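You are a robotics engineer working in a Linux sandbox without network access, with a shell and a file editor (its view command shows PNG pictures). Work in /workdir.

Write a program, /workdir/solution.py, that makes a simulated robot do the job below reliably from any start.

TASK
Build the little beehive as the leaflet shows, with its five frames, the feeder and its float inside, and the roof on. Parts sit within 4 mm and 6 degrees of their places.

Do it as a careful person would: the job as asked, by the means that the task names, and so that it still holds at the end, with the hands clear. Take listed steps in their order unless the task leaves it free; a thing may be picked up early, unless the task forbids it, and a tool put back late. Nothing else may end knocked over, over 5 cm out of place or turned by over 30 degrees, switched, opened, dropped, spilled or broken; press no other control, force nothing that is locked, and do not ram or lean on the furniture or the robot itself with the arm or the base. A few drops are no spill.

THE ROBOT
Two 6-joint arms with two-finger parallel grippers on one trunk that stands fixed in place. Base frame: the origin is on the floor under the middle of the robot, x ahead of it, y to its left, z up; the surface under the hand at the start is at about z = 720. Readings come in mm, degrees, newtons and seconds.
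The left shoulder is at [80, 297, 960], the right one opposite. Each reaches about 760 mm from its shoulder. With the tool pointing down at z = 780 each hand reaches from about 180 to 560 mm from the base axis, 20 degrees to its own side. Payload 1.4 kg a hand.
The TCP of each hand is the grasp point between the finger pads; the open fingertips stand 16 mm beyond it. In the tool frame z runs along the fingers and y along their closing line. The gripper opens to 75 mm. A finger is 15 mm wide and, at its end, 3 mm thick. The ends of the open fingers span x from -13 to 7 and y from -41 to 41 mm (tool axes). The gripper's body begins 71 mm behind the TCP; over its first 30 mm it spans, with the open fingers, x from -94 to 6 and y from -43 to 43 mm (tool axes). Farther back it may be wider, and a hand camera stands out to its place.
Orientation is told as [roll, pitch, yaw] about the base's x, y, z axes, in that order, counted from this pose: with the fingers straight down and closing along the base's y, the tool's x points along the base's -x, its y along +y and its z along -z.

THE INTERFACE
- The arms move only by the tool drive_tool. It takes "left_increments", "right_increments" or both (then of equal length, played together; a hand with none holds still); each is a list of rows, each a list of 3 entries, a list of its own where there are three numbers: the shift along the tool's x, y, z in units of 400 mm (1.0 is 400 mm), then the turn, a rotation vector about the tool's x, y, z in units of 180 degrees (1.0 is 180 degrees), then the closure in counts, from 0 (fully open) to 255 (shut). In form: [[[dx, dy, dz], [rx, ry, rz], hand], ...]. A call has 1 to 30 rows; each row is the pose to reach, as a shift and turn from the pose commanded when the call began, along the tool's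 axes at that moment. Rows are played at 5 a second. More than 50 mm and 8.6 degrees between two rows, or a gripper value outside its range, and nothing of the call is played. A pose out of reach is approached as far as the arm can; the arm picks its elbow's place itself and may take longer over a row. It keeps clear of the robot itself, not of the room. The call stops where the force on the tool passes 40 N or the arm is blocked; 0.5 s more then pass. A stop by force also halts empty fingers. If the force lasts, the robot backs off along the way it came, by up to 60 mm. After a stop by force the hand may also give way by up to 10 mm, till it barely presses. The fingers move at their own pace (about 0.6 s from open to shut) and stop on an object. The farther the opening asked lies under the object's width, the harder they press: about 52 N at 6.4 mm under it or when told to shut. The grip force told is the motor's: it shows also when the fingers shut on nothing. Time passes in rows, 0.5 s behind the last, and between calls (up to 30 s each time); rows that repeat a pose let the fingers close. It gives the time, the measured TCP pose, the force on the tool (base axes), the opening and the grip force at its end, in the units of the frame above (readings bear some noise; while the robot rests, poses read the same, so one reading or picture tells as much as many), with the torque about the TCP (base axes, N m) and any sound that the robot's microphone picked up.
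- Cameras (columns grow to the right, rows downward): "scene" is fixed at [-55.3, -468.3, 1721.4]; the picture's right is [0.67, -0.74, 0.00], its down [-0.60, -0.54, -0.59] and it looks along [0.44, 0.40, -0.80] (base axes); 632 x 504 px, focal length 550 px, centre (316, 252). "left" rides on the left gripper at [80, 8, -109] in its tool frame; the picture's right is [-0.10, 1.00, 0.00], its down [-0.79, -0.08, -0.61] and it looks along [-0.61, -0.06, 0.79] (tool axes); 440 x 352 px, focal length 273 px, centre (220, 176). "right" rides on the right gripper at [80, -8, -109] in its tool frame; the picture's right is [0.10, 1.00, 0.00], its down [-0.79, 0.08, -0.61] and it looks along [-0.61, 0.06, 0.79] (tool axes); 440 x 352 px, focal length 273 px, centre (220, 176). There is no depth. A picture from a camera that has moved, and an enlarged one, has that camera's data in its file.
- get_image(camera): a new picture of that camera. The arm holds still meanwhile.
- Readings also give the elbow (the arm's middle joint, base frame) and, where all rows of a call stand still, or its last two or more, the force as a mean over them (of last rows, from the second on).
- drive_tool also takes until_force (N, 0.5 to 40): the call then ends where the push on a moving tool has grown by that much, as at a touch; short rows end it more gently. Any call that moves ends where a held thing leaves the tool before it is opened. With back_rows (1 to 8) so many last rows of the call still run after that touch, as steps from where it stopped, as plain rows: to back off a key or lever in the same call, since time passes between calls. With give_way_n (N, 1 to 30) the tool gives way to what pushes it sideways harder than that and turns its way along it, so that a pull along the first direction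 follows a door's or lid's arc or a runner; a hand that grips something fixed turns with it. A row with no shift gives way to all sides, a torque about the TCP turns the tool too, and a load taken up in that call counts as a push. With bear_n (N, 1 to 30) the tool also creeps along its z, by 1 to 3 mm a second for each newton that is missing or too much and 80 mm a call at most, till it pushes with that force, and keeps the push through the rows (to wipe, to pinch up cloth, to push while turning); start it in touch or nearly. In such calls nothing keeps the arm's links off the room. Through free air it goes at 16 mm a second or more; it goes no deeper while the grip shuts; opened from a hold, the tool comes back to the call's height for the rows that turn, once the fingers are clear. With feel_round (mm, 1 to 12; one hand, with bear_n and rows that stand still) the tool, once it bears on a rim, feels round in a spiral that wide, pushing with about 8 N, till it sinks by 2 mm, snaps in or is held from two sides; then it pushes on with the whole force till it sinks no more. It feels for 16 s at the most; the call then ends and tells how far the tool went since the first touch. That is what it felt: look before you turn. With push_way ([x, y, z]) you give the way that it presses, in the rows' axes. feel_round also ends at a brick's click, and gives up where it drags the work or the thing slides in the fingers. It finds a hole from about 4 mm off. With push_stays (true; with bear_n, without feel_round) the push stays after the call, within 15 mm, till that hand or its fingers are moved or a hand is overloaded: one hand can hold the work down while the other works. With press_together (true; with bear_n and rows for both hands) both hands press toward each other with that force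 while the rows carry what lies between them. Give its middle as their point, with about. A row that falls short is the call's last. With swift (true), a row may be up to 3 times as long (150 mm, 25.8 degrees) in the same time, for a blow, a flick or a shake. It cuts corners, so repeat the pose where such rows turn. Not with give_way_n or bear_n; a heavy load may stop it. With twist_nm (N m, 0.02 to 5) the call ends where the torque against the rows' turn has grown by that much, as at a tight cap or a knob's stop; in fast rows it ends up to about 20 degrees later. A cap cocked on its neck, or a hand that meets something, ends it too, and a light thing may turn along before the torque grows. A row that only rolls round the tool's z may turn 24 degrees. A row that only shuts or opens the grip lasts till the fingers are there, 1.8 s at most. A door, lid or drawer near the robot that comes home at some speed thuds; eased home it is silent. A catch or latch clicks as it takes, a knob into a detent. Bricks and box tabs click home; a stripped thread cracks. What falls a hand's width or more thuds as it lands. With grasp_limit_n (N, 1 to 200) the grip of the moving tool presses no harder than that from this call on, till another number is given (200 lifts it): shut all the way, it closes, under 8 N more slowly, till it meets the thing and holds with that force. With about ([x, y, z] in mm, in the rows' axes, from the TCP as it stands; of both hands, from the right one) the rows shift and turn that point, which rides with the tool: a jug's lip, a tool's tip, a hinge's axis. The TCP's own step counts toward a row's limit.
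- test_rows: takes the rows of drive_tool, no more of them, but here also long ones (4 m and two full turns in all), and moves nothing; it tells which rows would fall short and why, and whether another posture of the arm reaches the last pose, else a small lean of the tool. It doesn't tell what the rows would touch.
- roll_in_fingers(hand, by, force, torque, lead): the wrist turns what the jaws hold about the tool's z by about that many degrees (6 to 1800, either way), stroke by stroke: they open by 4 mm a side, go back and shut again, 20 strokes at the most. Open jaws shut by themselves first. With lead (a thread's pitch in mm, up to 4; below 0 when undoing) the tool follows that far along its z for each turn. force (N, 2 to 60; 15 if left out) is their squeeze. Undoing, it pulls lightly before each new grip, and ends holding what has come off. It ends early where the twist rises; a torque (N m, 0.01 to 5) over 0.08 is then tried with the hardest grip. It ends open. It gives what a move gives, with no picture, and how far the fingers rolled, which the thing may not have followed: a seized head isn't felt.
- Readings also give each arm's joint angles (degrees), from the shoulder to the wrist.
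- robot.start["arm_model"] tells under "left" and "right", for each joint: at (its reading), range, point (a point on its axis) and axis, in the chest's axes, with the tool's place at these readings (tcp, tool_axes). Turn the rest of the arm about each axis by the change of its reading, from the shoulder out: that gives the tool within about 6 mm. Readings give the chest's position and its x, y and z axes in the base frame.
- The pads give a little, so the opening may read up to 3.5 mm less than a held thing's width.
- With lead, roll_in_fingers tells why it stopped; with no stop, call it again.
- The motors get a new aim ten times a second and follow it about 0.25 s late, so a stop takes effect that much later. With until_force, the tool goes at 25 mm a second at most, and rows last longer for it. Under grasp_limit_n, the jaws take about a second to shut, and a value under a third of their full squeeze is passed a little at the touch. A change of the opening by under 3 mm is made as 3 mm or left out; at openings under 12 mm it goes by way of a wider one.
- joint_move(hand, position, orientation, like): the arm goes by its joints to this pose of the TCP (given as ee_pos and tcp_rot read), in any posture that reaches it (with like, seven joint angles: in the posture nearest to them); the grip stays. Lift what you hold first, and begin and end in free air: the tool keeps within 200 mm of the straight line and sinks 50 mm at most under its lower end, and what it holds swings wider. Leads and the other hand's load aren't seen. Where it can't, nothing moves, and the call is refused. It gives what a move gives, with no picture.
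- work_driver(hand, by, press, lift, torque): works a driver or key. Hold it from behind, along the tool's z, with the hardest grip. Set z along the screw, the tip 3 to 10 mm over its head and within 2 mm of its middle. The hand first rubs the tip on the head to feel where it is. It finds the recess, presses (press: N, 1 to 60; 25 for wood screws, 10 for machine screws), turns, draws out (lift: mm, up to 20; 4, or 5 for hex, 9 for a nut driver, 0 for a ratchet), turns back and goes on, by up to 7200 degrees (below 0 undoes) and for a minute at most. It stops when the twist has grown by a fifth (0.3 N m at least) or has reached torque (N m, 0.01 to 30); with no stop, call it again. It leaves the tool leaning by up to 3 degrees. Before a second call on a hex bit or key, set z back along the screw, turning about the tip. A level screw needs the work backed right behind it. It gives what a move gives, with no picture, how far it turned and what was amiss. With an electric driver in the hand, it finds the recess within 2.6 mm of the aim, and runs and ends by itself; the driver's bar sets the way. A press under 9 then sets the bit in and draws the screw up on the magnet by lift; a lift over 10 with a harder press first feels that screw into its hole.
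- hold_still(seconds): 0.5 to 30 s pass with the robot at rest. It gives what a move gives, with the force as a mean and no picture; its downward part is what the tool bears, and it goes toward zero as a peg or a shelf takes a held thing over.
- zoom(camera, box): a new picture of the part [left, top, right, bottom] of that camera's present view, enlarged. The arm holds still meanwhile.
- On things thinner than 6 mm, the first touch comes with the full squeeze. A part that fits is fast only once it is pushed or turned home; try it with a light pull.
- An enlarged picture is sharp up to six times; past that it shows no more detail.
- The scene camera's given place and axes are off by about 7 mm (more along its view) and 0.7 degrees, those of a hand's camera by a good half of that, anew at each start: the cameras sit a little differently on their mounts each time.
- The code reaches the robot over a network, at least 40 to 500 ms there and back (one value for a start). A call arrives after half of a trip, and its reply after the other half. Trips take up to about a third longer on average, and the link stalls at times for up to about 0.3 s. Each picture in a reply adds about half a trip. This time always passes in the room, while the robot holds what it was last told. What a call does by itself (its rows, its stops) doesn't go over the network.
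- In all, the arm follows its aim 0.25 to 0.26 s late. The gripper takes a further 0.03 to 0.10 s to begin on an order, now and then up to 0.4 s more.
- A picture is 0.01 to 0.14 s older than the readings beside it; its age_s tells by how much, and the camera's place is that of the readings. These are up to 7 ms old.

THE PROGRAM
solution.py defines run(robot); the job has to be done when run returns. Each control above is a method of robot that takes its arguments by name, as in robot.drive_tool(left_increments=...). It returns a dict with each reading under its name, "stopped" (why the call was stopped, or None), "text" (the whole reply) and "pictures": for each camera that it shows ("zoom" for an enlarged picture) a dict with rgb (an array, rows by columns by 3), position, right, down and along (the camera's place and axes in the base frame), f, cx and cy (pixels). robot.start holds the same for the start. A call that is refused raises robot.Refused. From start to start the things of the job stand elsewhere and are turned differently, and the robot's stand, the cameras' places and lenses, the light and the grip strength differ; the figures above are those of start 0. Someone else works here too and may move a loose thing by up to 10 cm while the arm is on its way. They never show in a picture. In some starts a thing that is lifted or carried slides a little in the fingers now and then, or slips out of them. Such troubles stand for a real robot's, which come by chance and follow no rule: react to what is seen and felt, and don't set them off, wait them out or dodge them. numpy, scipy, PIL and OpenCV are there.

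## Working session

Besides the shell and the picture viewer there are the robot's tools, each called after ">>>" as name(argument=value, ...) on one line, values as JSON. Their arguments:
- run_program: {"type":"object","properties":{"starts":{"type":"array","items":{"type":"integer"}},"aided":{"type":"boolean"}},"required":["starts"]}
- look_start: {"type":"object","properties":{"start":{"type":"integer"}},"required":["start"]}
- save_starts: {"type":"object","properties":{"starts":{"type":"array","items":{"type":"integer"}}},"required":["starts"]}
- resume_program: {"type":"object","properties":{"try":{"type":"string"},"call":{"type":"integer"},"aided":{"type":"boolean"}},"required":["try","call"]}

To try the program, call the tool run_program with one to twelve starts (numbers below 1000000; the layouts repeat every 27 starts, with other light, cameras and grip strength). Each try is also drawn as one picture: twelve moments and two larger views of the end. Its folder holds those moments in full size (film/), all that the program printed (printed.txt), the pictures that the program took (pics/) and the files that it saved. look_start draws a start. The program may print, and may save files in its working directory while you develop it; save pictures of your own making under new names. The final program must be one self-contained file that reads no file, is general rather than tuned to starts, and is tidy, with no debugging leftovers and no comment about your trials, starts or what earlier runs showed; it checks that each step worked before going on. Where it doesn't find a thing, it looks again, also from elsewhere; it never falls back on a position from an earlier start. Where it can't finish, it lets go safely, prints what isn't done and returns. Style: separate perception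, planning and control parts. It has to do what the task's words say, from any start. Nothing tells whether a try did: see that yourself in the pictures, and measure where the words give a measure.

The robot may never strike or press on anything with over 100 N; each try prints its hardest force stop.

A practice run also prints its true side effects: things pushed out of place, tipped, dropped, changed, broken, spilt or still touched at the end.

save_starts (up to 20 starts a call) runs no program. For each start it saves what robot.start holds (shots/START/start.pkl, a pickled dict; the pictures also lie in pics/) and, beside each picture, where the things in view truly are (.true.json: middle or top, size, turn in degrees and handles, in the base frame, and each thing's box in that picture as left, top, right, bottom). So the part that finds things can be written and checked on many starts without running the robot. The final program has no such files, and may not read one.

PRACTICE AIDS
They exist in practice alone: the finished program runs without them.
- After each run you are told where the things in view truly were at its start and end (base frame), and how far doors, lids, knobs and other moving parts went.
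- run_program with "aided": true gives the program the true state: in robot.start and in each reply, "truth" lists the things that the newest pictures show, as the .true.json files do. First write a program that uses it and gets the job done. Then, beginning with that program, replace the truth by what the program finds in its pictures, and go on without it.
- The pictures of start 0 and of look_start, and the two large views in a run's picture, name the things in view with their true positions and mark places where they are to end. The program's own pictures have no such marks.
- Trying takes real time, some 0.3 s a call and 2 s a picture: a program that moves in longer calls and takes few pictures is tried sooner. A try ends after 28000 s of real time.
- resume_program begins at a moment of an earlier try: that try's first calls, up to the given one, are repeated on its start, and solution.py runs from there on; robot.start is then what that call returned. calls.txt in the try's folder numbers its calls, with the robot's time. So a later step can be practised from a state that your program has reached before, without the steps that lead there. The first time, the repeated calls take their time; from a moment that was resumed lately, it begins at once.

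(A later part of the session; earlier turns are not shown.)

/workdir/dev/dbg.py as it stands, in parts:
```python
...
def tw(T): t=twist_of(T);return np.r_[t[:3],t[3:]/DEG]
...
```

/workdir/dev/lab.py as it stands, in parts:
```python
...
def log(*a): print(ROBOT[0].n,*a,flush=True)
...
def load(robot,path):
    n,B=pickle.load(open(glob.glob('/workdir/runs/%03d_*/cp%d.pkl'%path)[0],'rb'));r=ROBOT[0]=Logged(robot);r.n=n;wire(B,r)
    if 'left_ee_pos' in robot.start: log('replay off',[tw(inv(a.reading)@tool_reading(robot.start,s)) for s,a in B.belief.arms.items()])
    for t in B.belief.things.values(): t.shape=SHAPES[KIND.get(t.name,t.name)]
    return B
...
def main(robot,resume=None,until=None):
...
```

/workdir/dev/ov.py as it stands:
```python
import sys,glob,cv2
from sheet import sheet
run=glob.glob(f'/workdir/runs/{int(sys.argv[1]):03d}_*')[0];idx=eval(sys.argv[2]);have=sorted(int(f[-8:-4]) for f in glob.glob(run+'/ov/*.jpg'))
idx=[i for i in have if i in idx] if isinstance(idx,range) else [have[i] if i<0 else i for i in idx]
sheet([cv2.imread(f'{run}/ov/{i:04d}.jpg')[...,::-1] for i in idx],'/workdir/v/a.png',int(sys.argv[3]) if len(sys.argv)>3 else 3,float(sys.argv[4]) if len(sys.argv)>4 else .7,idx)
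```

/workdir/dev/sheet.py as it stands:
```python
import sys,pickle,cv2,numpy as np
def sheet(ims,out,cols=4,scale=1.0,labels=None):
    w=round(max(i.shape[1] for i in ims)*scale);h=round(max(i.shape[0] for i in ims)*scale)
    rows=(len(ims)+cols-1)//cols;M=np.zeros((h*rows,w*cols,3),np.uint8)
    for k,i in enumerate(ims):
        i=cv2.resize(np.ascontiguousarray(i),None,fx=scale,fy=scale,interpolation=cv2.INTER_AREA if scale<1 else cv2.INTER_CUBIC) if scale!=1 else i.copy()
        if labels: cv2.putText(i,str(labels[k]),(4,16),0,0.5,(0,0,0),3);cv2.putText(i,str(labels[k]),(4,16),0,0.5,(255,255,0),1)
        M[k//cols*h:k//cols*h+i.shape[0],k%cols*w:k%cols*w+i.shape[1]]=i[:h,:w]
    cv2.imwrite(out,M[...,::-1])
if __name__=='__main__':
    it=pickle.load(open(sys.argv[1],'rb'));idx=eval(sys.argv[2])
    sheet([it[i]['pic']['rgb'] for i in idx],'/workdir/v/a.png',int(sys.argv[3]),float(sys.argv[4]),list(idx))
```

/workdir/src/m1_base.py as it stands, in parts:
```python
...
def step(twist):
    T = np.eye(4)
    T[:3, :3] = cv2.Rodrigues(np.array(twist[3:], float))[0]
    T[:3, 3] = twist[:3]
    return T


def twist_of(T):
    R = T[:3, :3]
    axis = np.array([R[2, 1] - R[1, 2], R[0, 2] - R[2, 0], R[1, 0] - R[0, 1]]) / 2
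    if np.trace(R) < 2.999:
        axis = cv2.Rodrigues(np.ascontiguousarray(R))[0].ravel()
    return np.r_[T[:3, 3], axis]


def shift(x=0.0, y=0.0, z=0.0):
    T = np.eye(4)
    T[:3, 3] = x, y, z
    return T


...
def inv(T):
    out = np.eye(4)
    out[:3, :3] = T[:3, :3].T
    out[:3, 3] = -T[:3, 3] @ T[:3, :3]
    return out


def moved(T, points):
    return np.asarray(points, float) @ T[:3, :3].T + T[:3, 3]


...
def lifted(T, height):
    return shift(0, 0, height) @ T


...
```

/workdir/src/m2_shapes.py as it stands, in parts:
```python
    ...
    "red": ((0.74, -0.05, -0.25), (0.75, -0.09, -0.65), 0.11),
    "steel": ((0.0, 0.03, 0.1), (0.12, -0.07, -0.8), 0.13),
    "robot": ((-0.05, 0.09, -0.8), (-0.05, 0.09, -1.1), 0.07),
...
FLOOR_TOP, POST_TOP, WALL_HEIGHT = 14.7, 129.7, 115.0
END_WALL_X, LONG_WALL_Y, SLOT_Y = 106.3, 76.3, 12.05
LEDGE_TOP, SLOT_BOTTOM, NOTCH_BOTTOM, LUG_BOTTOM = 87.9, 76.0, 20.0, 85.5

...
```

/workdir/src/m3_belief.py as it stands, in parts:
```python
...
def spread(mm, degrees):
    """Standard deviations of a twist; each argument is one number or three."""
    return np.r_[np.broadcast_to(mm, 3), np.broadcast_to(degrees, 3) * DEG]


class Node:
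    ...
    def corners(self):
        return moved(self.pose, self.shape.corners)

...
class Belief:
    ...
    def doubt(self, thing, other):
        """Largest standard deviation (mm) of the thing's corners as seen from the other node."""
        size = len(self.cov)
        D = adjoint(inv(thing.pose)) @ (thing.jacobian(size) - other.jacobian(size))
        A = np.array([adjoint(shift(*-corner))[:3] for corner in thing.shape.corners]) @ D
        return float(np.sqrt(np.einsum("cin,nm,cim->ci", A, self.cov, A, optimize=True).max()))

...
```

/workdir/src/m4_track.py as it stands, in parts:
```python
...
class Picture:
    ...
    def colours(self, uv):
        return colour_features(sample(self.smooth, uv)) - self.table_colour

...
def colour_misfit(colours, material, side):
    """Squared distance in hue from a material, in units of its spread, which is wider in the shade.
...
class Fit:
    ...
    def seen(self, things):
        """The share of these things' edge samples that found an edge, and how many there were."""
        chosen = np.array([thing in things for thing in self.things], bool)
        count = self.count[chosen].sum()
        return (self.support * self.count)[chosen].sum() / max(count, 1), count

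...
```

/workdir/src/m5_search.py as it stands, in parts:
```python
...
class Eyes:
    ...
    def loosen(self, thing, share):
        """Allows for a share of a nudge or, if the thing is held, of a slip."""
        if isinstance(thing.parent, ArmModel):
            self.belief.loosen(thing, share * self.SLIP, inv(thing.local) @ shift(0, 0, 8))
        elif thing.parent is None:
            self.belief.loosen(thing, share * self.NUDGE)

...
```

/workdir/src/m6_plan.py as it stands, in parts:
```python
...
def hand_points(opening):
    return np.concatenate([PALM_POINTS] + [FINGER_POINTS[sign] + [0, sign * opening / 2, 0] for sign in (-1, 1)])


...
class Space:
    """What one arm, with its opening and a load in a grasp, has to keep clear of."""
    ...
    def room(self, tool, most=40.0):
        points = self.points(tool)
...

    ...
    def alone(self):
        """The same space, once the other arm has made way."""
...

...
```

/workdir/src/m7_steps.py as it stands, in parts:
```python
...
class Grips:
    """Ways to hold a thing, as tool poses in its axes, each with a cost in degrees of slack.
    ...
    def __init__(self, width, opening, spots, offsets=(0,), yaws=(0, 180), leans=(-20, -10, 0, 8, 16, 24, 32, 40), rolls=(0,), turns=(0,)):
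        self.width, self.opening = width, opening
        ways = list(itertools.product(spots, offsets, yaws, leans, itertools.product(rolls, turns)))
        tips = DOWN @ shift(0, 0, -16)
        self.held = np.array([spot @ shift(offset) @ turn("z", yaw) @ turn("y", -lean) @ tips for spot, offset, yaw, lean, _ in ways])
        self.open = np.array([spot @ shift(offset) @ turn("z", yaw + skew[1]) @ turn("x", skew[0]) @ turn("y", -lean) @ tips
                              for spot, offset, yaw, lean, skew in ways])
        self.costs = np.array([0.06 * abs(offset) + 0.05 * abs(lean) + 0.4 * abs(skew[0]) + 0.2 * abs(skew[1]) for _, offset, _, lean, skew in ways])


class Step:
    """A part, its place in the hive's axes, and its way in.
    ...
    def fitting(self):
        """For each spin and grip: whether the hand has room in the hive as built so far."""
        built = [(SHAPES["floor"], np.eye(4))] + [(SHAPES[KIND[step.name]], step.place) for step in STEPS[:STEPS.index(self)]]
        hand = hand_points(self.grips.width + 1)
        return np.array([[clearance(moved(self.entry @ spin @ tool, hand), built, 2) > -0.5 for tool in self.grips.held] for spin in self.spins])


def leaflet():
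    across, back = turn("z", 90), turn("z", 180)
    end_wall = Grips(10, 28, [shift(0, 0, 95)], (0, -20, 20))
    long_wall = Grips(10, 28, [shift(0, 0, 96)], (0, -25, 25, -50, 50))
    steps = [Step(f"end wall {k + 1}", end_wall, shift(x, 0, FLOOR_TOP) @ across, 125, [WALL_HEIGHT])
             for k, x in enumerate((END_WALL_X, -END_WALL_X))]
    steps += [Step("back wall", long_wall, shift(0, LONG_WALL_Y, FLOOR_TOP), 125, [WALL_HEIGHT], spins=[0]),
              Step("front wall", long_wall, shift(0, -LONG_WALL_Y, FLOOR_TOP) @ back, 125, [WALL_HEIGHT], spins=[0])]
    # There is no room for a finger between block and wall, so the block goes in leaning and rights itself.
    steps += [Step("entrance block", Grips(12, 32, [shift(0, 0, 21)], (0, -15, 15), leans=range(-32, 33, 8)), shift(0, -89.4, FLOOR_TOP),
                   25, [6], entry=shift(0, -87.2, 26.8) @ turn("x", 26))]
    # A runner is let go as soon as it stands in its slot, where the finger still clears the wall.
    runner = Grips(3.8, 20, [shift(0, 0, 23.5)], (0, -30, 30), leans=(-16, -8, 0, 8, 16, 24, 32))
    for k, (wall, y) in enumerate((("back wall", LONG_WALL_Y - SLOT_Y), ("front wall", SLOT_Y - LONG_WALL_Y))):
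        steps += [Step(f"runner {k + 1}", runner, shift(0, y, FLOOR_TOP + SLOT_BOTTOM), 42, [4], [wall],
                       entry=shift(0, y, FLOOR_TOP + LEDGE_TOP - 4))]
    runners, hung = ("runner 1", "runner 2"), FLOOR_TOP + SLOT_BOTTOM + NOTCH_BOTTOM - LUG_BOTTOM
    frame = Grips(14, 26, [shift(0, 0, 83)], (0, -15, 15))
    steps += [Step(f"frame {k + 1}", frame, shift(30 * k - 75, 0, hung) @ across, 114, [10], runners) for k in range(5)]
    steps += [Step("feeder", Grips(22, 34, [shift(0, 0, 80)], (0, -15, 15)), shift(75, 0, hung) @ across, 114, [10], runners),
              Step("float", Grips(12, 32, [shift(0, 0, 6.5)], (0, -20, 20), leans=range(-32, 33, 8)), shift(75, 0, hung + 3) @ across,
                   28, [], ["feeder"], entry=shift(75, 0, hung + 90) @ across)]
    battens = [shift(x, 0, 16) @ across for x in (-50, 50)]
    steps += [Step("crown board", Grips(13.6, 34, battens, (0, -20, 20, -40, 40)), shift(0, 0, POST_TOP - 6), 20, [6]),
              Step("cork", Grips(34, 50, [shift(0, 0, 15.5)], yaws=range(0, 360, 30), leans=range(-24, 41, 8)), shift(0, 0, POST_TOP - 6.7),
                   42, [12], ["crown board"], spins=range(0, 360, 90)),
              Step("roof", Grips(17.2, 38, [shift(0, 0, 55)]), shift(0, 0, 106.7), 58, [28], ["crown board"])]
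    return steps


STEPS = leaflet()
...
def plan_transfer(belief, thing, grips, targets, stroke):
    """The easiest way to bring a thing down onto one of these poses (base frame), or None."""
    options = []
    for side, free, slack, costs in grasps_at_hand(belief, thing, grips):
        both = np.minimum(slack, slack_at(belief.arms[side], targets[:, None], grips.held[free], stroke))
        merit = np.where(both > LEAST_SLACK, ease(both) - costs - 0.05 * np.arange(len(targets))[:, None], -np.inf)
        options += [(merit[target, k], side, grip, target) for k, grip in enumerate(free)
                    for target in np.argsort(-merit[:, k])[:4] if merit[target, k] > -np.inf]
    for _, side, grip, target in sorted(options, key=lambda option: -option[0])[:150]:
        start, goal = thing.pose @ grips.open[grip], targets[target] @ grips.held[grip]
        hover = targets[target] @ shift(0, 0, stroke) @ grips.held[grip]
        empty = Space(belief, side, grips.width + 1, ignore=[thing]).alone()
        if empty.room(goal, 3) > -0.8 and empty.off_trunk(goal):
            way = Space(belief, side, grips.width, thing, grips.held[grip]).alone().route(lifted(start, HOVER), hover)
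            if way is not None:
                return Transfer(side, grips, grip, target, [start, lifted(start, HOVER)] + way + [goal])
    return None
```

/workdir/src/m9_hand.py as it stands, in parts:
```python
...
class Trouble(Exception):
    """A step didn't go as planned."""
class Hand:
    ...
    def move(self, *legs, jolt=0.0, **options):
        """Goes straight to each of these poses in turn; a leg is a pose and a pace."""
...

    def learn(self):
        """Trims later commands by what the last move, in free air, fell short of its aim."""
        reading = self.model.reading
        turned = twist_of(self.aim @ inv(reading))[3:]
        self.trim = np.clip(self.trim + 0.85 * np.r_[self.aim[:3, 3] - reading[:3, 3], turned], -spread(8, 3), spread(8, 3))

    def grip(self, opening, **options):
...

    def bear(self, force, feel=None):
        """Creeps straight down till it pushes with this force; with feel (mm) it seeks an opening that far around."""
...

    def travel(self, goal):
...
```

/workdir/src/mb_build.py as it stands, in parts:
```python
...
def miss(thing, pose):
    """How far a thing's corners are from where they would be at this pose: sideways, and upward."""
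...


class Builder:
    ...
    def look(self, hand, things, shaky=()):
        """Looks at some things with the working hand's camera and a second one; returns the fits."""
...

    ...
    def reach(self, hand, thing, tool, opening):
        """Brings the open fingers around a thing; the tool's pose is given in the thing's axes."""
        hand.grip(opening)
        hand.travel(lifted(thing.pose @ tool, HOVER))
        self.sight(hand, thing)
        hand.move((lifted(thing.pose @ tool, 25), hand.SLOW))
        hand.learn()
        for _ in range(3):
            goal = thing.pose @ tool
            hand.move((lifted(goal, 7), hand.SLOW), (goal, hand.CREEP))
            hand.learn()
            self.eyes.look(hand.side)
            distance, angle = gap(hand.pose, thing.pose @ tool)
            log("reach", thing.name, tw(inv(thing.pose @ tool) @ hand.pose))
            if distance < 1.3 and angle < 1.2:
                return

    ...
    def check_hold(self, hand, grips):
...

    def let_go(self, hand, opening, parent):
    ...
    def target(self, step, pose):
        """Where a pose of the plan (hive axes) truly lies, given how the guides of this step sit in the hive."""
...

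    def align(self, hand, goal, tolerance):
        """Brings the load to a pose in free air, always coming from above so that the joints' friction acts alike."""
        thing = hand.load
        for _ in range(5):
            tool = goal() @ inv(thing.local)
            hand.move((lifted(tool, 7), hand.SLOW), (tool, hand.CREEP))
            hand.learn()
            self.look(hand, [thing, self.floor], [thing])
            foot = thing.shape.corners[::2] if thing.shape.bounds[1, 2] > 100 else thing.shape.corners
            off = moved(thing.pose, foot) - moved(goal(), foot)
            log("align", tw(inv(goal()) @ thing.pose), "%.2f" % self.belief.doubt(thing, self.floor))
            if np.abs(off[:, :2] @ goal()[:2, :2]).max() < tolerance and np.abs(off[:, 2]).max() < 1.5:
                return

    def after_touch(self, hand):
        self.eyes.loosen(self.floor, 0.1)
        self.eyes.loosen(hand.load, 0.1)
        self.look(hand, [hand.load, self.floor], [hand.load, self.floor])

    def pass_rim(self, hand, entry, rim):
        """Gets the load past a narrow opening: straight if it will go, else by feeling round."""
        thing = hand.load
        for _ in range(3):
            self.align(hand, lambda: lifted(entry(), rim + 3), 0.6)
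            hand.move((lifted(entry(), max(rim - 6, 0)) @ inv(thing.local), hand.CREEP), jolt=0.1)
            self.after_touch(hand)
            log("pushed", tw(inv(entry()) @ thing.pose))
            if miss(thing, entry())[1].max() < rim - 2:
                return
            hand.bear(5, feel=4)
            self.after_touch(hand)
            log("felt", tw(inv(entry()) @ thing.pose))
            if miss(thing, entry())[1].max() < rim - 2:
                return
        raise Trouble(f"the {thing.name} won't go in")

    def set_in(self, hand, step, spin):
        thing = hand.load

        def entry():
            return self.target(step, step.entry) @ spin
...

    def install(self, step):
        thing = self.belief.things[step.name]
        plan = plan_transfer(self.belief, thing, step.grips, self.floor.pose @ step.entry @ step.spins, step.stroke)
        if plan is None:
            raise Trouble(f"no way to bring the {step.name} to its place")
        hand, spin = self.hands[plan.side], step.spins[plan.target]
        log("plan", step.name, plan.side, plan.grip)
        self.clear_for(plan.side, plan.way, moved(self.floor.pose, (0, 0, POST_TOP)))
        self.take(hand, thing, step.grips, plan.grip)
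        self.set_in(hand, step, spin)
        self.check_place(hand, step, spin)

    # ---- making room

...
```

View /workdir/v/a.png

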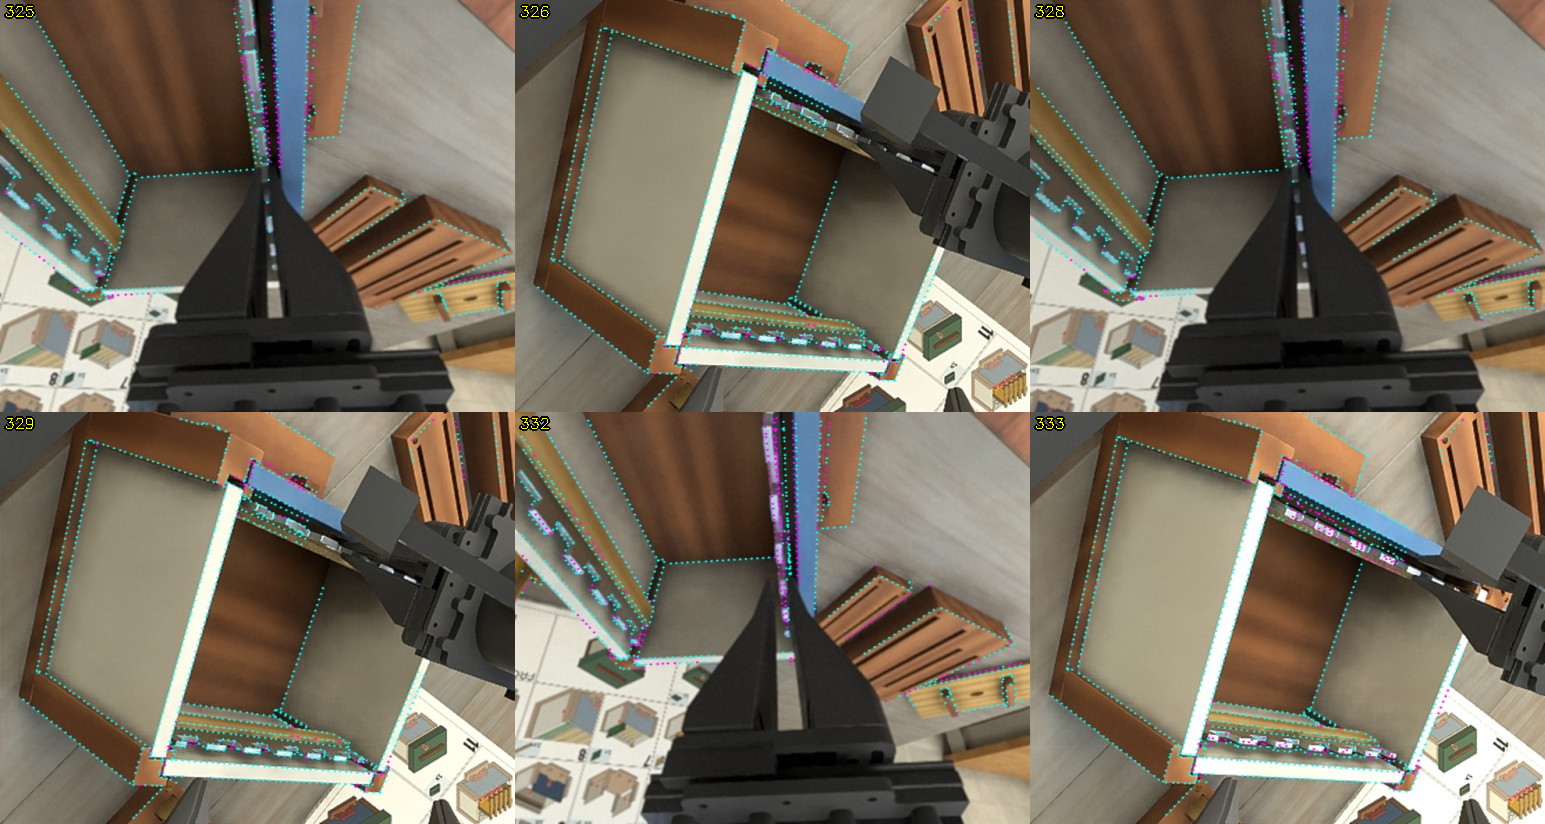

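```bash
cd /workdir/dev; cat > cst.py <<'E'
from dbg import *
rows=[]
for f in sys.argv[1:]:
  for g in glob.glob(f'/workdir/runs/{f}*/colours.bin'):
    o=open(g,'rb')
    while True:
        try: n,cam,names,sup,c,col=pickle.load(o)
        except EOFError: break
        ok=sup[c[0]]>.45;rows.append(np.c_[c[1],c[2],col][ok].astype(float))
R=np.concatenate(rows)
for name,m in MATERIAL.items():
    for s in (0,1):
        r=R[(R[:,0]==m)&(R[:,1]==s)][:,2:]
        if len(r)>20: print('%-6s'%name,s,'%6d'%len(r),'med',np.median(r,0),'model',COLOUR[m,s],'p10',np.percentile(r,10,0),'p90',np.percentile(r,90,0),'misfit50/90',np.percentile(colour_misfit(r,m,s),[50,90]))
E
python3 cst.py 016; cd ..; ls runs/016_start2/pics | tail -4; python3 -c "
import cv2,glob,numpy as np
f=sorted(glob.glob('runs/016_start2/pics/*.png'))[-2:]
a=cv2.imread(f[1]);b=cv2.imread(f[0])
cv2.imwrite('v/a.png',np.hstack([cv2.resize(a[20:200,190:440],None,fx=3.5,fy=3.5,interpolation=cv2.INTER_CUBIC),cv2.resize(b[0:210,150:290],None,fx=3,fy=3,interpolation=cv2.INTER_CUBIC)]))"
```

```text
white  0   1348 med [-0.05  0.05  0.45] model [-0.04  0.03  0.33] p10 [-0.05  0.02  0.3 ] p90 [-0.03  0.11  0.5 ] misfit50/90 [0.09 2.06]
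white  1  13826 med [ 0.   -0.03 -0.12] model [ 0.   -0.02 -0.22] p10 [-0.01 -0.05 -0.5 ] p90 [ 0.02 -0.02  0.02] misfit50/90 [0.07 0.38]
blue   0   1004 med [-0.35  0.34 -0.07] model [-0.35  0.34 -0.19] p10 [-0.38  0.32 -0.23] p90 [-0.32  0.36  0.06] misfit50/90 [0.01 0.05]
blue   1   3236 med [-0.33  0.34 -0.55] model [-0.28  0.3  -0.67] p10 [-0.35  0.31 -1.18] p90 [-0.26  0.35 -0.4 ] misfit50/90 [0.04 0.15]
wood   0  16853 med [ 0.31 -0.24 -0.62] model [ 0.31 -0.23 -0.35] p10 [ 0.28 -0.29 -1.16] p90 [ 0.34 -0.19 -0.21] misfit50/90 [0.06 0.4 ]
wood   1   4571 med [ 0.34 -0.29 -0.96] model [ 0.34 -0.28 -0.72] p10 [ 0.3  -0.33 -1.35] p90 [ 0.37 -0.21 -0.68] misfit50/90 [0.06 0.38]
pine   0   1204 med [ 0.15 -0.33 -0.18] model [ 0.15 -0.35  0.07] p10 [ 0.09 -0.38 -1.06] p90 [ 0.18 -0.23  0.04] misfit50/90 [0.08 1.86]
pine   1   1312 med [ 0.19 -0.39 -0.56] model [ 0.19 -0.39 -0.54] p10 [ 0.16 -0.43 -0.84] p90 [ 0.22 -0.33 -0.29] misfit50/90 [0.02 0.19]
comb   1    108 med [ 0.23 -0.68 -1.27] model [ 0.33 -0.84 -1.3 ] p10 [ 0.21 -0.76 -1.41] p90 [ 0.25 -0.57 -1.01] misfit50/90 [0.41 1.62]
red    0    221 med [ 0.67 -0.03 -0.41] model [ 0.74 -0.05 -0.25] p10 [ 0.61 -0.06 -1.24] p90 [ 0.74 -0.02 -0.24] misfit50/90 [0.02 0.26]
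red    1     50 med [ 0.64  0.01 -1.09] model [ 0.75 -0.09 -0.65] p10 [ 0.54 -0.09 -1.43] p90 [ 0.81  0.2  -0.8 ] misfit50/90 [0.61 1.96]
steel  0    191 med [-0.08  0.1  -0.06] model [0.   0.03 0.1 ] p10 [-0.1   0.07 -0.22] p90 [-0.06  0.14  0.09] misfit50/90 [0.59 1.24]
steel  1    498 med [ 0.08 -0.08 -0.57] model [ 0.12 -0.07 -0.8 ] p10 [-0.04 -0.17 -0.8 ] p90 [ 0.22  0.05 -0.32] misfit50/90 [0.34 2.04]
375_left.json
375_left.png
376_zoom.json
376_zoom.png
```

View /workdir/v/a.png

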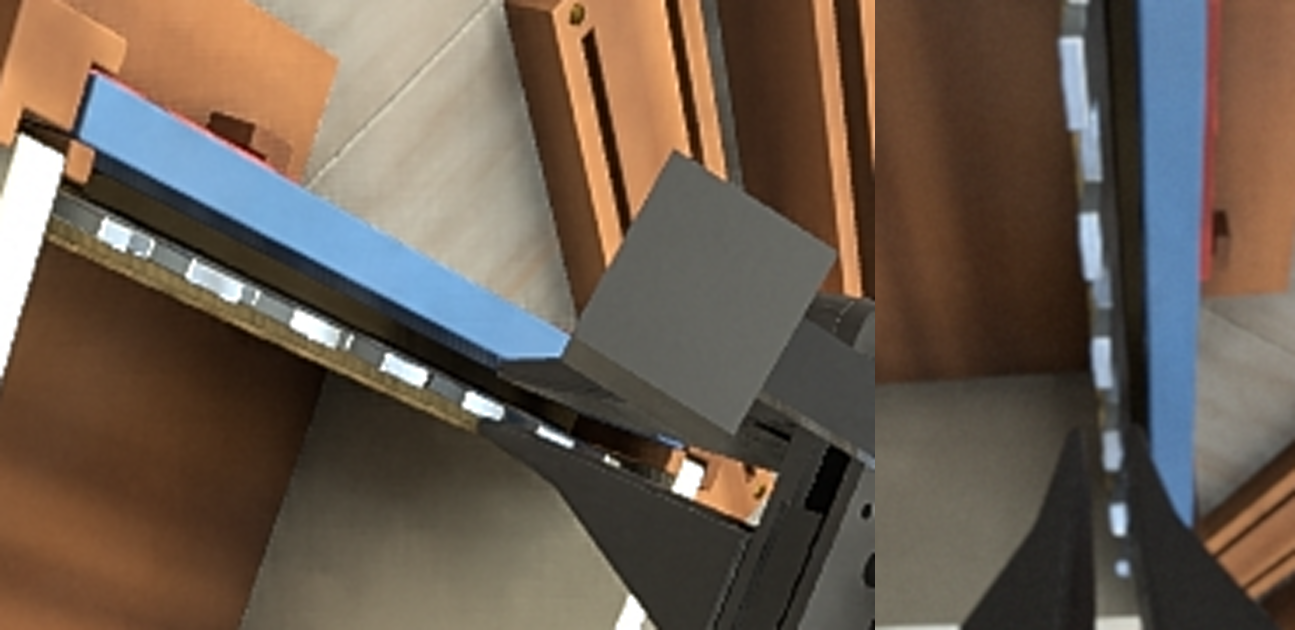

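```bash
cd /workdir; python3 - <<'E'
def sub(p,a,b):
    s=open(p).read();assert s.count(a)==1,(p,a,s.count(a));open(p,'w').write(s.replace(a,b))
sub('src/m2_shapes.py','87.9, 76.0, 20.0','87.9, 78.2, 20.0')
sub('src/m2_shapes.py','"steel": ((0.0, 0.03, 0.1), (0.12, -0.07, -0.8), 0.13)','"steel": ((-0.05, 0.08, 0.1), (0.10, -0.07, -0.7), 0.13)')
sub('src/m7_steps.py','''    # A runner is let go as soon as it stands in its slot, where the finger still clears the wall.
    runner = Grips(3.8, 20, [shift(0, 0, 23.5)], (0, -30, 30), leans=(-16, -8, 0, 8, 16, 24, 32))
    for k, (wall, y) in enumerate((("back wall", LONG_WALL_Y - SLOT_Y), ("front wall", SLOT_Y - LONG_WALL_Y))):
        steps += [Step(f"runner {k + 1}", runner, shift(0, y, FLOOR_TOP + SLOT_BOTTOM), 42, [4], [wall],
                       entry=shift(0, y, FLOOR_TOP + LEDGE_TOP - 4))]
''','''    runner = Grips(3.8, 20, [shift(0, 0, 24)], (0, -30, 30), leans=(-16, -8, 0, 8, 16, 24, 32))
    for k, (wall, y) in enumerate((("back wall", LONG_WALL_Y - SLOT_Y), ("front wall", SLOT_Y - LONG_WALL_Y))):
        steps += [Step(f"runner {k + 1}", runner, shift(0, y, FLOOR_TOP + SLOT_BOTTOM), 47, [LEDGE_TOP - SLOT_BOTTOM], [wall])]
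''')
sub('src/m7_steps.py','hand = hand_points(self.grips.width + 1)','hand = hand_points(self.grips.shut)')
sub('src/m7_steps.py','self.width, self.opening = width, opening','self.width, self.opening, self.shut = width, opening, width - 1.4')
sub('src/m7_steps.py','for tool in self.grips.held] for spin','for tool in self.grips.held] for spin')
sub('src/m7_steps.py','built, 2) > -0.5','built, 2) > -0.8')
sub('src/m7_steps.py','empty = Space(belief, side, grips.width + 1, ignore=[thing]).alone()\n        if empty.room(goal, 3) > -0.8','empty = Space(belief, side, grips.shut, ignore=[thing]).alone()\n        if empty.room(goal, 3) > -1.3')
sub('src/m9_hand.py','''    def learn(self):
        """Trims later commands by what the last move, in free air, fell short of its aim."""
        reading = self.model.reading
        turned = twist_of(self.aim @ inv(reading))[3:]
        self.trim = np.clip(self.trim + 0.85 * np.r_[self.aim[:3, 3] - reading[:3, 3], turned], -spread(8, 3), spread(8, 3))
''','''    def learn(self, share):
        """Trims later commands by a share of what the last move, in free air, fell short of its aim."""
        reading = self.model.reading
        short = np.r_[self.aim[:3, 3] - reading[:3, 3], twist_of(self.aim @ inv(reading))[3:]]
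        self.trim = np.clip(self.trim + share * short, -spread(8, 3), spread(8, 3))
''')
s=open('src/mb_build.py').read()
a=s.index('    def align(');b=s.index('    def install(')
s=s[:a]+'''    def align(self, hand, goal, tolerance):
        """Brings the load to a pose in free air, always coming from above so that the joints' friction acts alike."""
        thing = hand.load
        for share in (0.6, 0.45, 0.35, 0.35):
            tool = goal() @ inv(thing.local)
            hand.move((lifted(tool, 7), hand.SLOW), (tool, hand.CREEP))
            hand.learn(share)
            self.look(hand, [thing, self.floor], [thing])
            foot = thing.shape.corners[::2] if thing.shape.bounds[1, 2] > 100 else thing.shape.corners
            off = moved(thing.pose, foot) - moved(goal(), foot)
            log("align", tw(inv(goal()) @ thing.pose), "%.2f" % self.belief.doubt(thing, self.floor))
            if np.abs(off[:, :2] @ goal()[:2, :2]).max() < tolerance and np.abs(off[:, 2]).max() < 2:
                return

    def after_touch(self, hand):
        self.eyes.loosen(self.floor, 0.1)
        self.eyes.loosen(hand.load, 0.1)
        self.look(hand, [hand.load, self.floor], [hand.load, self.floor])

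    def pass_rim(self, hand, entry, rim):
        """Gets the load past a narrow opening: straight if it will go, else by feeling round."""
        thing = hand.load
        for _ in range(3):
            self.align(hand, lambda: lifted(entry(), rim + 3), 1.0)
            hand.move((lifted(entry(), max(rim - 7, 0)) @ inv(thing.local), hand.CREEP), jolt=0.1)
            self.after_touch(hand)
            log("pushed", tw(inv(entry()) @ thing.pose))
            if miss(thing, entry())[1].max() < rim - 2.5:
                return
            hand.bear(5, feel=4)
            self.after_touch(hand)
            log("felt", tw(inv(entry()) @ thing.pose))
            if miss(thing, entry())[1].max() < rim - 2.5:
                return
        raise Trouble(f"the {thing.name} won't go in")

    def seat(self, hand, entry):
        """Presses the load lightly onto its seat; tells whether it got there."""
        thing = hand.load
        tool = entry() @ inv(thing.local)
        hand.move((lifted(tool, min(6, miss(thing, entry())[1].min())), hand.SLOW), (lifted(tool, -3), hand.CREEP), jolt=0.1)
        for _ in range(3):
            self.after_touch(hand)
            log("down", tw(inv(entry()) @ thing.pose))
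            if miss(thing, entry())[1].mean() < 2:
                return True
            hand.bear(8, feel=3)
        return False

    def set_in(self, hand, step, spin):
        thing = hand.load

        def entry():
            return self.target(step, step.entry) @ spin

        self.eyes.loosen(thing, 0.2)
        hand.travel(entry() @ shift(0, 0, step.stroke) @ inv(thing.local))
        self.check_hold(hand, step.grips)
        hand.move((entry() @ shift(0, 0, step.stroke - 4) @ inv(thing.local), hand.CREEP))
        hand.learn(0.6)
        self.eyes.loosen(self.floor, 0.25)
        self.look(hand, [thing, self.floor], [thing, self.floor])
        if not step.rims or step.stroke > step.rims[0] + 40:
            self.align(hand, lambda: entry() @ shift(0, 0, step.stroke - 5), 1.8)
        for rim in step.rims:
            self.pass_rim(hand, entry, rim)
        if step.entry is step.place:
            self.seat(hand, entry)
        elif not step.rims:
            self.align(hand, entry, 1.0)
        self.let_go(hand, step.grips.width + (4 if "runner" in step.name or "block" in step.name else 9), self.floor)

    def right_block(self, hand):
        """Pushes the top of the leaning block toward the wall with the shut fingertips, so that it drops home."""
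        tips = inv(self.floor.pose) @ hand.pose @ shift(0, 0, 16)

        def at(y, z):
            return self.floor.pose @ shift(-tips[0, 3], y - tips[1, 3], z - tips[2, 3]) @ tips @ shift(0, 0, -16)

        hand.grip(0)
        hand.move((at(-116, 60), hand.SLOW), (at(-113, 42), hand.SLOW), (at(-99, 42), hand.CREEP), (at(-108, 44), hand.CREEP),
                  (at(-112, 85), hand.SLOW), jolt=0.1)

    def check_place(self, hand, step, spin):
        thing = self.belief.things[step.name]
        place = inv(self.floor.pose) @ self.target(step, step.place) @ spin
        if step.entry is step.place:
            self.belief.loosen(thing, spread((0.5, 0.5, 1.0), 0.4))
        else:
            self.belief.put(thing, self.floor, place, spread((0.7, 0.7, 2.0), 1.0))
        self.eyes.loosen(self.floor, 0.1)
        fits = self.look(hand, [thing, self.floor], [self.floor])
        log("placed", tw(inv(step.place @ spin) @ thing.local), ['%.2f/%d'%fit.seen([thing]) for fit in fits])
        self.placed[step.name] = step.place @ spin

'''+s[b:]
s=s.replace('''        self.set_in(hand, step, spin)
''','''        self.set_in(hand, step, spin)
        if step.name == "entrance block":
            self.right_block(hand)
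''')
s=s.replace('''        hand.learn()
        for _ in range(3):
            goal = thing.pose @ tool
            hand.move((lifted(goal, 7), hand.SLOW), (goal, hand.CREEP))
            hand.learn()
''','''        hand.learn(0.6)
        for _ in range(3):
            goal = thing.pose @ tool
            hand.move((lifted(goal, 7), hand.SLOW), (goal, hand.CREEP))
            hand.learn(0.5)
''').replace("distance < 1.3 and angle < 1.2","distance < 1.7 and angle < 1.5")
open('src/mb_build.py','w').write(s)
E
cat > solution.py <<'E'
import sys; sys.path.insert(0,'/workdir/dev')
from lab import *
def run(robot): main(robot,resume=(15,223),until='crown board')
E
cd dev; python3 -c "
from lab import *
for s in STEPS: print(s.name,s.fitting.mean())"
```

```text
end wall 1 0.9583333333333334
end wall 2 0.9583333333333334
back wall 0.975
front wall 0.975
entrance block 0.6296296296296297
runner 1 0.7142857142857143
runner 2 0.7142857142857143
frame 1 1.0
frame 2 1.0
frame 3 1.0
frame 4 1.0
frame 5 1.0
feeder 0.9791666666666666
float 1.0
crown board 1.0
cork 0.9074074074074074
roof 1.0
```

>>> resume_program(try="015_start2", call=223)

```text
start 2: the program crashed; ended at 812 s after 337 calls; force stops 0; side effects: none; picture: runs/017_start2/film.png
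truly, at the start (base frame, mm): hive floor middle [441.0, 185.0, 785.0], turned 97.0 degrees; hive end wall middle [475.0, 580.0, 785.0], turned -90.0 degrees; hive end wall middle [475.0, 543.0, 785.0], turned -90.0 degrees; hive front wall middle [475.0, 500.0, 785.0], turned 0.0 degrees; hive back wall middle [475.0, 447.0, 785.0], turned 0.0 degrees; notched runner middle [475.0, 403.0, 743.0], turned 0.0 degrees; notched runner middle [475.0, 370.0, 743.0], turned 0.0 degrees; comb frame middle [505.0, 28.0, 774.0], turned -90.0 degrees; comb frame middle [505.0, -12.0, 774.0], turned -90.0 degrees; comb frame middle [505.0, -52.0, 774.0], turned -90.0 degrees; comb frame middle [505.0, -92.0, 774.0], turned -90.0 degrees; comb frame middle [505.0, -132.0, 774.0], turned -90.0 degrees; syrup feeder middle [505.0, -172.0, 774.0], turned -90.0 degrees; feeder float middle [291.0, -266.0, 726.0], turned 158.0 degrees; entrance block middle [291.0, 600.0, 735.0], turned 76.0 degrees; crown board middle [513.0, 765.0, 734.0], turned 152.0 degrees
truly, at the end (base frame, mm): hive floor middle [341.0, 165.0, 785.0], turned -145.0 degrees; hive end wall middle [439.0, 209.0, 792.0], turned -145.0 degrees; hive end wall middle [265.0, 88.0, 792.0], turned -145.0 degrees; hive front wall middle [313.0, 208.0, 792.0], turned 35.0 degrees; hive back wall middle [392.0, 93.0, 792.0], turned -145.0 degrees; notched runner middle [316.0, 203.0, 828.0], turned 35.0 degrees; notched runner middle [388.0, 97.0, 828.0], turned 34.0 degrees; comb frame middle [415.0, 192.0, 794.0], turned -146.0 degrees; comb frame middle [390.0, 176.0, 794.0], turned -145.0 degrees; comb frame middle [365.0, 157.0, 794.0], turned -146.0 degrees; comb frame middle [340.0, 141.0, 794.0], turned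 -146.0 degrees; comb frame middle [315.0, 125.0, 794.0], turned 35.0 degrees; syrup feeder middle [290.0, 108.0, 794.0], turned 34.0 degrees; feeder float middle [291.0, -266.0, 726.0], turned 158.0 degrees; entrance block middle [302.0, 221.0, 750.0], turned 34.0 degrees; crown board middle [513.0, 765.0, 734.0], turned 152.0 degrees
1.29 -0.2  -0.76 -0.21] 0.50
493 pushed [ 0.81  0.63  3.3  -0.    0.09  0.47]
496 down [-1.08  0.31  2.7  -0.12  1.06  0.33]
499 down [ 0.81 -1.15  1.79 -1.16 -0.36  0.34]
503 placed [ 0.59 -0.16  0.83 -1.04 -0.23 -1.04] ['0.56/27', '0.72/70']
503 == checkpoint feeder t=465
503 plan feeder right 7
509 reach feeder [-1.   -3.02 -2.06  0.97 -0.18 -0.5 ]
511 reach feeder [-1.71 -2.58 -0.81  0.38  0.07 -0.16]
513 reach feeder [-0.54 -2.14  0.97  0.29 -0.04 -0.13]
516 in hand 21.4 [0.53 0.11 1.45 0.18 0.49 0.25]
523 align [-3.88  1.5  -8.76  0.69  1.7  -0.25] 0.22
526 align [-0.47  2.26 -6.27  0.3   0.67 -0.03] 0.19
529 align [-0.79  0.8  -4.17  0.1   0.37 -0.13] 0.17
532 align [-0.44 -0.13 -3.96 -0.09  0.32 -0.15] 0.16
535 align [-5.42  1.34  2.46  0.08  2.59 -0.14] 2.11
538 align [-1.5   1.83 -2.97  0.57  0.16  0.07] 2.65
541 align [-3.08  1.86 -8.86  0.43  4.73  0.33] 0.60
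544 align [ 4.11  0.8   3.09  0.05 -1.35 -0.06] 1.67
547 pushed [1.82 1.04 4.98 0.23 0.57 0.22]
550 down [ 1.74 -0.23  3.43 -0.17  1.29  0.16]
553 down [ 4.64 -7.29  1.76 -5.45  1.21  3.16]
557 placed [ 3.03 -7.6   2.71 -4.9   2.98  0.5 ] ['0.26/46', '0.61/81']
557 == checkpoint float t=583
557 plan float right 7
Traceback (most recent call last):
  File "solution.py", line 3, in run
    def run(robot): main(robot,resume=(15,223),until='crown board')
                    ~~~~^^^^^^^^^^^^^^^^^^^^^^^^^^^^^^^^^^^^^^^^^^^
  File "/workdir/dev/lab.py", line 54, in main
    B.do(k)
    ~~~~^^^
  File "/workdir/src/mb_build.py", line 304, in do
    return self.install(STEPS[k])
           ~~~~~~~~~~~~^^^^^^^^^^
  File "/workdir/src/mb_build.py", line 235, in install
    self.take(hand, thing, step.grips, plan.grip)
    ~~~~~~~~~^^^^^^^^^^^^^^^^^^^^^^^^^^^^^^^^^^^^
  File "/workdir/src/mb_build.py", line 90, in take
    self.reach(hand, thing, grips.open[grip], grips.opening)
    ~~~~~~~~~~^^^^^^^^^^^^^^^^^^^^^^^^^^^^^^^^^^^^^^^^^^^^^^
  File "/workdir/src/mb_build.py", line 74, in reach
    hand.travel(lifted(thing.pose @ tool, HOVER))
    ~~~~~~~~~~~^^^^^^^^^^^^^^^^^^^^^^^^^^^^^^^^^^
  File "/workdir/src/m9_hand.py", line 97, in travel
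    raise Trouble(f"the {self.side} hand didn't get where it was sent: {stopped}")
m9_hand.Trouble: the right hand didn't get where it was sent: None
```

```bash
cd /workdir; cut -c1-130 runs/017_start2/printed.txt | grep -v "^  \|Trace" | head -95 | sed 's/  */ /g'; tail -4 runs/017_start2/looks.txt | cut -c1-600
```

```text
223 replay off [array([ 0.09, -0.16, -0.08, 0. , -0.1 , -0. ]), array([-0.16, -0.18, -0.18, -0.1 , -0.07, 0.07])]
223 == checkpoint entrance block t=0
223 plan entrance block left 4
229 reach entrance block [-0.23 -0.05 -1.15 -0.14 -0.05 0.13]
232 in hand 11.0 [ 0.08 0.06 -1.6 0.2 0.16 -0.02]
239 align [-2.18 -0.65 0.19 0.16 0.3 0.03] 0.24
242 align [-0.28 0.62 -0.41 0.11 0.05 0.2 ] 0.21
245 pushed [ 0.37 0.24 -1.01 0.09 0.09 0.19]
251 placed [-0.14 -1.27 3.18 -1.73 -0.13 0.08] ['0.87/60', '0.20/13']
251 == checkpoint runner 1 t=40
251 plan runner 1 left 6
257 reach runner 1 [-2.19 0.78 -2.03 -0.02 -0.31 -0.14]
259 reach runner 1 [ 1.04 -1.03 -0.22 0.16 -0.19 -0.01]
262 in hand 2.4 [ 1.58 -0.21 -1.12 0.28 0.28 -0.04]
269 align [-1.66 0.19 0.98 0.07 0.31 -0.01] 0.35
272 align [ 1.18 -0.44 -0.87 -0.19 0.15 0.35] 0.31
275 align [ 1.38 0.32 -0.89 -0.11 0.05 0.38] 0.28
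278 align [ 1.06 0.29 -0.84 0.03 0.03 0.4 ] 0.26
281 pushed [-0.37 -0.19 2.48 0.22 -0.67 0.17]
284 down [-0.56 0.27 -0.29 0.4 -0.41 0.13]
288 placed [-4.05 1.85 1.9 -0.03 0.44 0.4 ] ['0.48/92', '0.74/42']
288 == checkpoint runner 2 t=106
288 plan runner 2 left 5
294 reach runner 2 [-0.49 0.54 -0.04 -0.3 -0.08 -0.08]
297 in hand 2.4 [ 0.71 -0.42 0.72 0.25 0.4 -0.05]
304 align [-0.03 -1.06 -1.11 0.14 0.22 0.1 ] 0.44
307 align [ 0.47 -0.02 -0.78 0.09 0.24 0.35] 0.38
310 pushed [ 2.1 0.54 2.92 -0. 0.02 0.12]
313 down [ 2.25 -0.23 -0.22 -0.43 -0.52 -0. ]
317 placed [ 2.74 -0.75 -1.66 -0.76 -1.12 -0.45] ['0.60/78', '0.78/32']
317 == checkpoint frame 1 t=160
317 plan frame 1 left 6
323 reach frame 1 [-0.02 -0.61 1.36 -0.39 0.14 -0.13]
326 in hand 13.1 [ 0.02 -0.23 3. 0.24 -0.15 -0.2 ]
333 align [-1.45 -0.48 -1.54 0.02 0.3 -0.18] 0.19
336 align [-0.14 2.63 0.67 0.12 -0.15 0.02] 0.17
339 align [ 0.71 -0.34 1.06 0.12 -0.33 -0.2 ] 0.15
342 pushed [ 1.42 -1.09 3.12 -0.06 -0.71 -0.02]
345 down [ 2.6 -1.64 0.3 -0.31 -0.42 -0.15]
349 placed [ 1.31 -1.26 0.39 -0.23 -0.05 -1.67] ['0.77/71', '0.73/208']
349 == checkpoint frame 2 t=212
349 plan frame 2 left 7
355 reach frame 2 [-0.32 0. -0.37 0.09 0.34 0.14]
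358 in hand 13.0 [ 0.25 -0.09 0.72 0.04 0.39 -0.01]
365 align [-2.25 -0.74 -0.44 0.11 0.51 -0.05] 0.18
368 align [-0.28 0.89 -0.1 0.23 -0.11 0.06] 0.16
371 align [ 0.78 0.65 -0.47 -0.1 -0.4 -0.19] 0.14
374 align [ 0.98 -0.54 0.53 -0.31 -0.22 -0.21] 0.13
377 align [ 1.26 -0.68 0.1 -0.32 -0.23 -0.28] 0.13
380 align [ 0.22 -0.71 -0.05 -0.19 0.03 -0.22] 0.12
383 pushed [ 0.89 -0.71 3.07 -0.34 -0.23 -0.21]
386 down [ 1.62 -0.26 0.2 -0.08 -0.41 -0.19]
390 placed [ 0.39 -0.65 0.13 -0.26 -0.36 -1.56] ['0.79/56', '0.75/213']
390 == checkpoint frame 3 t=267
390 plan frame 3 left 7
397 reach frame 3 [-0.86 -0.59 -1.23 -0.08 0.06 0.12]
400 in hand 13.0 [ 1.3 0.01 1.47 -0.09 0.07 0.09]
407 align [-1.22 -0.31 -1.16 -0.28 0.31 0.02] 0.21
410 align [ 0.46 0.28 1.04 -0.02 -0.04 -0.11] 0.18
413 pushed [ 0.23 -0.77 2.56 -0.07 -0.01 -0.18]
416 down [ 3.02 -0.08 0.81 0.01 -0.44 -0.08]
420 placed [ 1.4 0.06 0.38 0.01 -0.24 -1.22] ['0.80/55', '0.76/209']
420 == checkpoint frame 4 t=310
420 plan frame 4 left 23
427 reach frame 4 [-0.16 0.21 -0.53 0.19 -0.01 0.02]
430 in hand 13.0 [-0.03 -0.08 0.24 0.13 0.07 0.05]
437 align [-1.72 -1.86 -0.45 -0.1 0.34 -0.02] 0.20
440 align [-0.52 0.27 -0.28 -0.04 0.35 -0.02] 0.17
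443 align [ 0.7 -0.66 -0.41 0.08 -0.3 -0.25] 0.16
446 align [ 1.35 -0.56 -0.1 -0.08 -0.14 -0.33] 0.15
449 align [-0.11 -0.2 -0.87 -0.08 -0.08 -0.11] 0.14
452 pushed [ 0.63 -0.92 3.53 -0.39 -0.15 -0.02]
455 down [ 1.7 -0.95 1.13 -0.44 -0.29 -0.02]
459 placed [ 0.55 -1.12 0.43 -0.63 -0.15 -1.39] ['0.78/45', '0.84/164']
459 == checkpoint frame 5 t=361
459 plan frame 5 right 7
466 reach frame 5 [ 0.34 1.64 -0.59 -0.13 0.2 -0.07]
468 reach frame 5 [-0.35 -0.88 0.38 -0.05 -0.1 0.07]
471 in hand 13.1 [ 0.07 0.36 0.14 0.67 -0.22 -0.26]
478 align [ 1.57 1.58 -0.31 0.22 -0.31 0.12] 0.30
481 align [ 1.98 0.08 3.24 -0.01 -0.16 0.47] 0.28
484 align [-9.5 -0.62 4.44 -0.5 0.38 0.12] 0.92
487 align [ 3.34 -0.64 3.46 -0.22 0.14 -0.21] 0.41
490 align [ 3.38 0.73 -1.29 -0.2 -0.76 -0.21] 0.50
493 pushed [ 0.81 0.63 3.3 -0. 0.09 0.47]
496 down [-1.08 0.31 2.7 -0.12 1.06 0.33]
499 down [ 0.81 -1.15 1.79 -1.16 -0.36 0.34]
503 placed [ 0.59 -0.16 0.83 -1.04 -0.23 -1.04] ['0.56/27', '0.72/70']
503 == checkpoint feeder t=465
503 plan feeder right 7
509 reach feeder [-1. -3.02 -2.06 0.97 -0.18 -0.5 ]
511 reach feeder [-1.71 -2.58 -0.81 0.38 0.07 -0.16]
513 reach feeder [-0.54 -2.14 0.97 0.29 -0.04 -0.13]
516 in hand 21.4 [0.53 0.11 1.45 0.18 0.49 0.25]
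523 align [-3.88 1.5 -8.76 0.69 1.7 -0.25] 0.22
557 left camera 469 back wall:0.79/116 front wall:0.70/122 end wall 1:0.26/38 end wall 2:0.52/45 runner 1:0.83/70 runner 2:0.52/38 frame rack:0.80/27 frame 1:0.52/108 frame 2:0.71/78 frame 3:0.66/74 frame 4:0.75/69 frame 5:0.52/80 feeder:0.61/81 floor:0.45/201 roof:0.89/8 entrance block:0.83/57 cork:0.81/13
558 drive left 5 [225.7, 269.1, 1019.6] [1.7, 0.9, 2.0] 23.0  []
559 drive right 3 [291.0, 89.0, 867.1] [1.3, 2.0, -0.8] 31.2  []
560 drive right 19 [268.2, -288.1, 793.4] [0.0, 0.6, 1.6] 31.2  []
```

```bash
cd /workdir/dev; python3 ov.py 17 "[477,478,483,484,522,523,534,535,540,541,552,553]" 4 0.58;  grep -E "^(47[2-9]|48[0-9]|51[7-9]|52[0-9]|53[0-9]) drive" ../runs/017_start2/looks.txt | cut -c1-200
```

```text
472 drive right 26 [330.7, 112.6, 960.6] [4.5, 5.5, 0.8] 13.1  []
473 drive right 3 [325.2, 116.3, 954.4] [-2.8, -3.1, -1.8] 13.1  []
476 drive right 4 [321.9, 115.2, 952.8] [3.9, 2.6, 1.2] 13.1  []
479 drive right 11 [321.1, 117.4, 859.4] [0.3, -1.6, 3.3] 13.1  []
482 drive right 4 [321.3, 116.5, 857.8] [2.5, 1.5, 1.9] 13.1  []
485 drive right 4 [318.9, 118.9, 855.7] [3.5, -5.9, 6.4] 13.1  []
488 drive right 4 [319.3, 116.8, 851.6] [1.1, -0.1, 1.0] 13.0  []
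517 drive right 25 [299.3, 95.3, 947.7] [0.9, 0.6, 0.3] 21.4  []
518 drive right 2 [299.4, 95.7, 942.0] [1.2, -0.6, 0.8] 21.4  []
521 drive right 4 [296.7, 99.4, 941.3] [3.1, 2.9, -0.1] 21.4  []
524 drive right 4 [296.1, 99.5, 943.7] [3.4, 4.0, 1.0] 21.4  []
527 drive right 4 [297.5, 99.5, 945.5] [3.6, 2.4, 0.6] 21.3  []
530 drive right 4 [297.5, 100.2, 945.6] [2.2, 2.8, 1.1] 21.3  []
533 drive right 11 [295.2, 98.7, 852.9] [2.7, -1.3, 4.1] 21.3  []
536 drive right 4 [297.3, 97.4, 846.7] [0.5, -0.5, 0.5] 21.3  []
539 drive right 4 [298.4, 97.4, 846.8] [-3.7, -2.3, -0.4] 21.3  []
```

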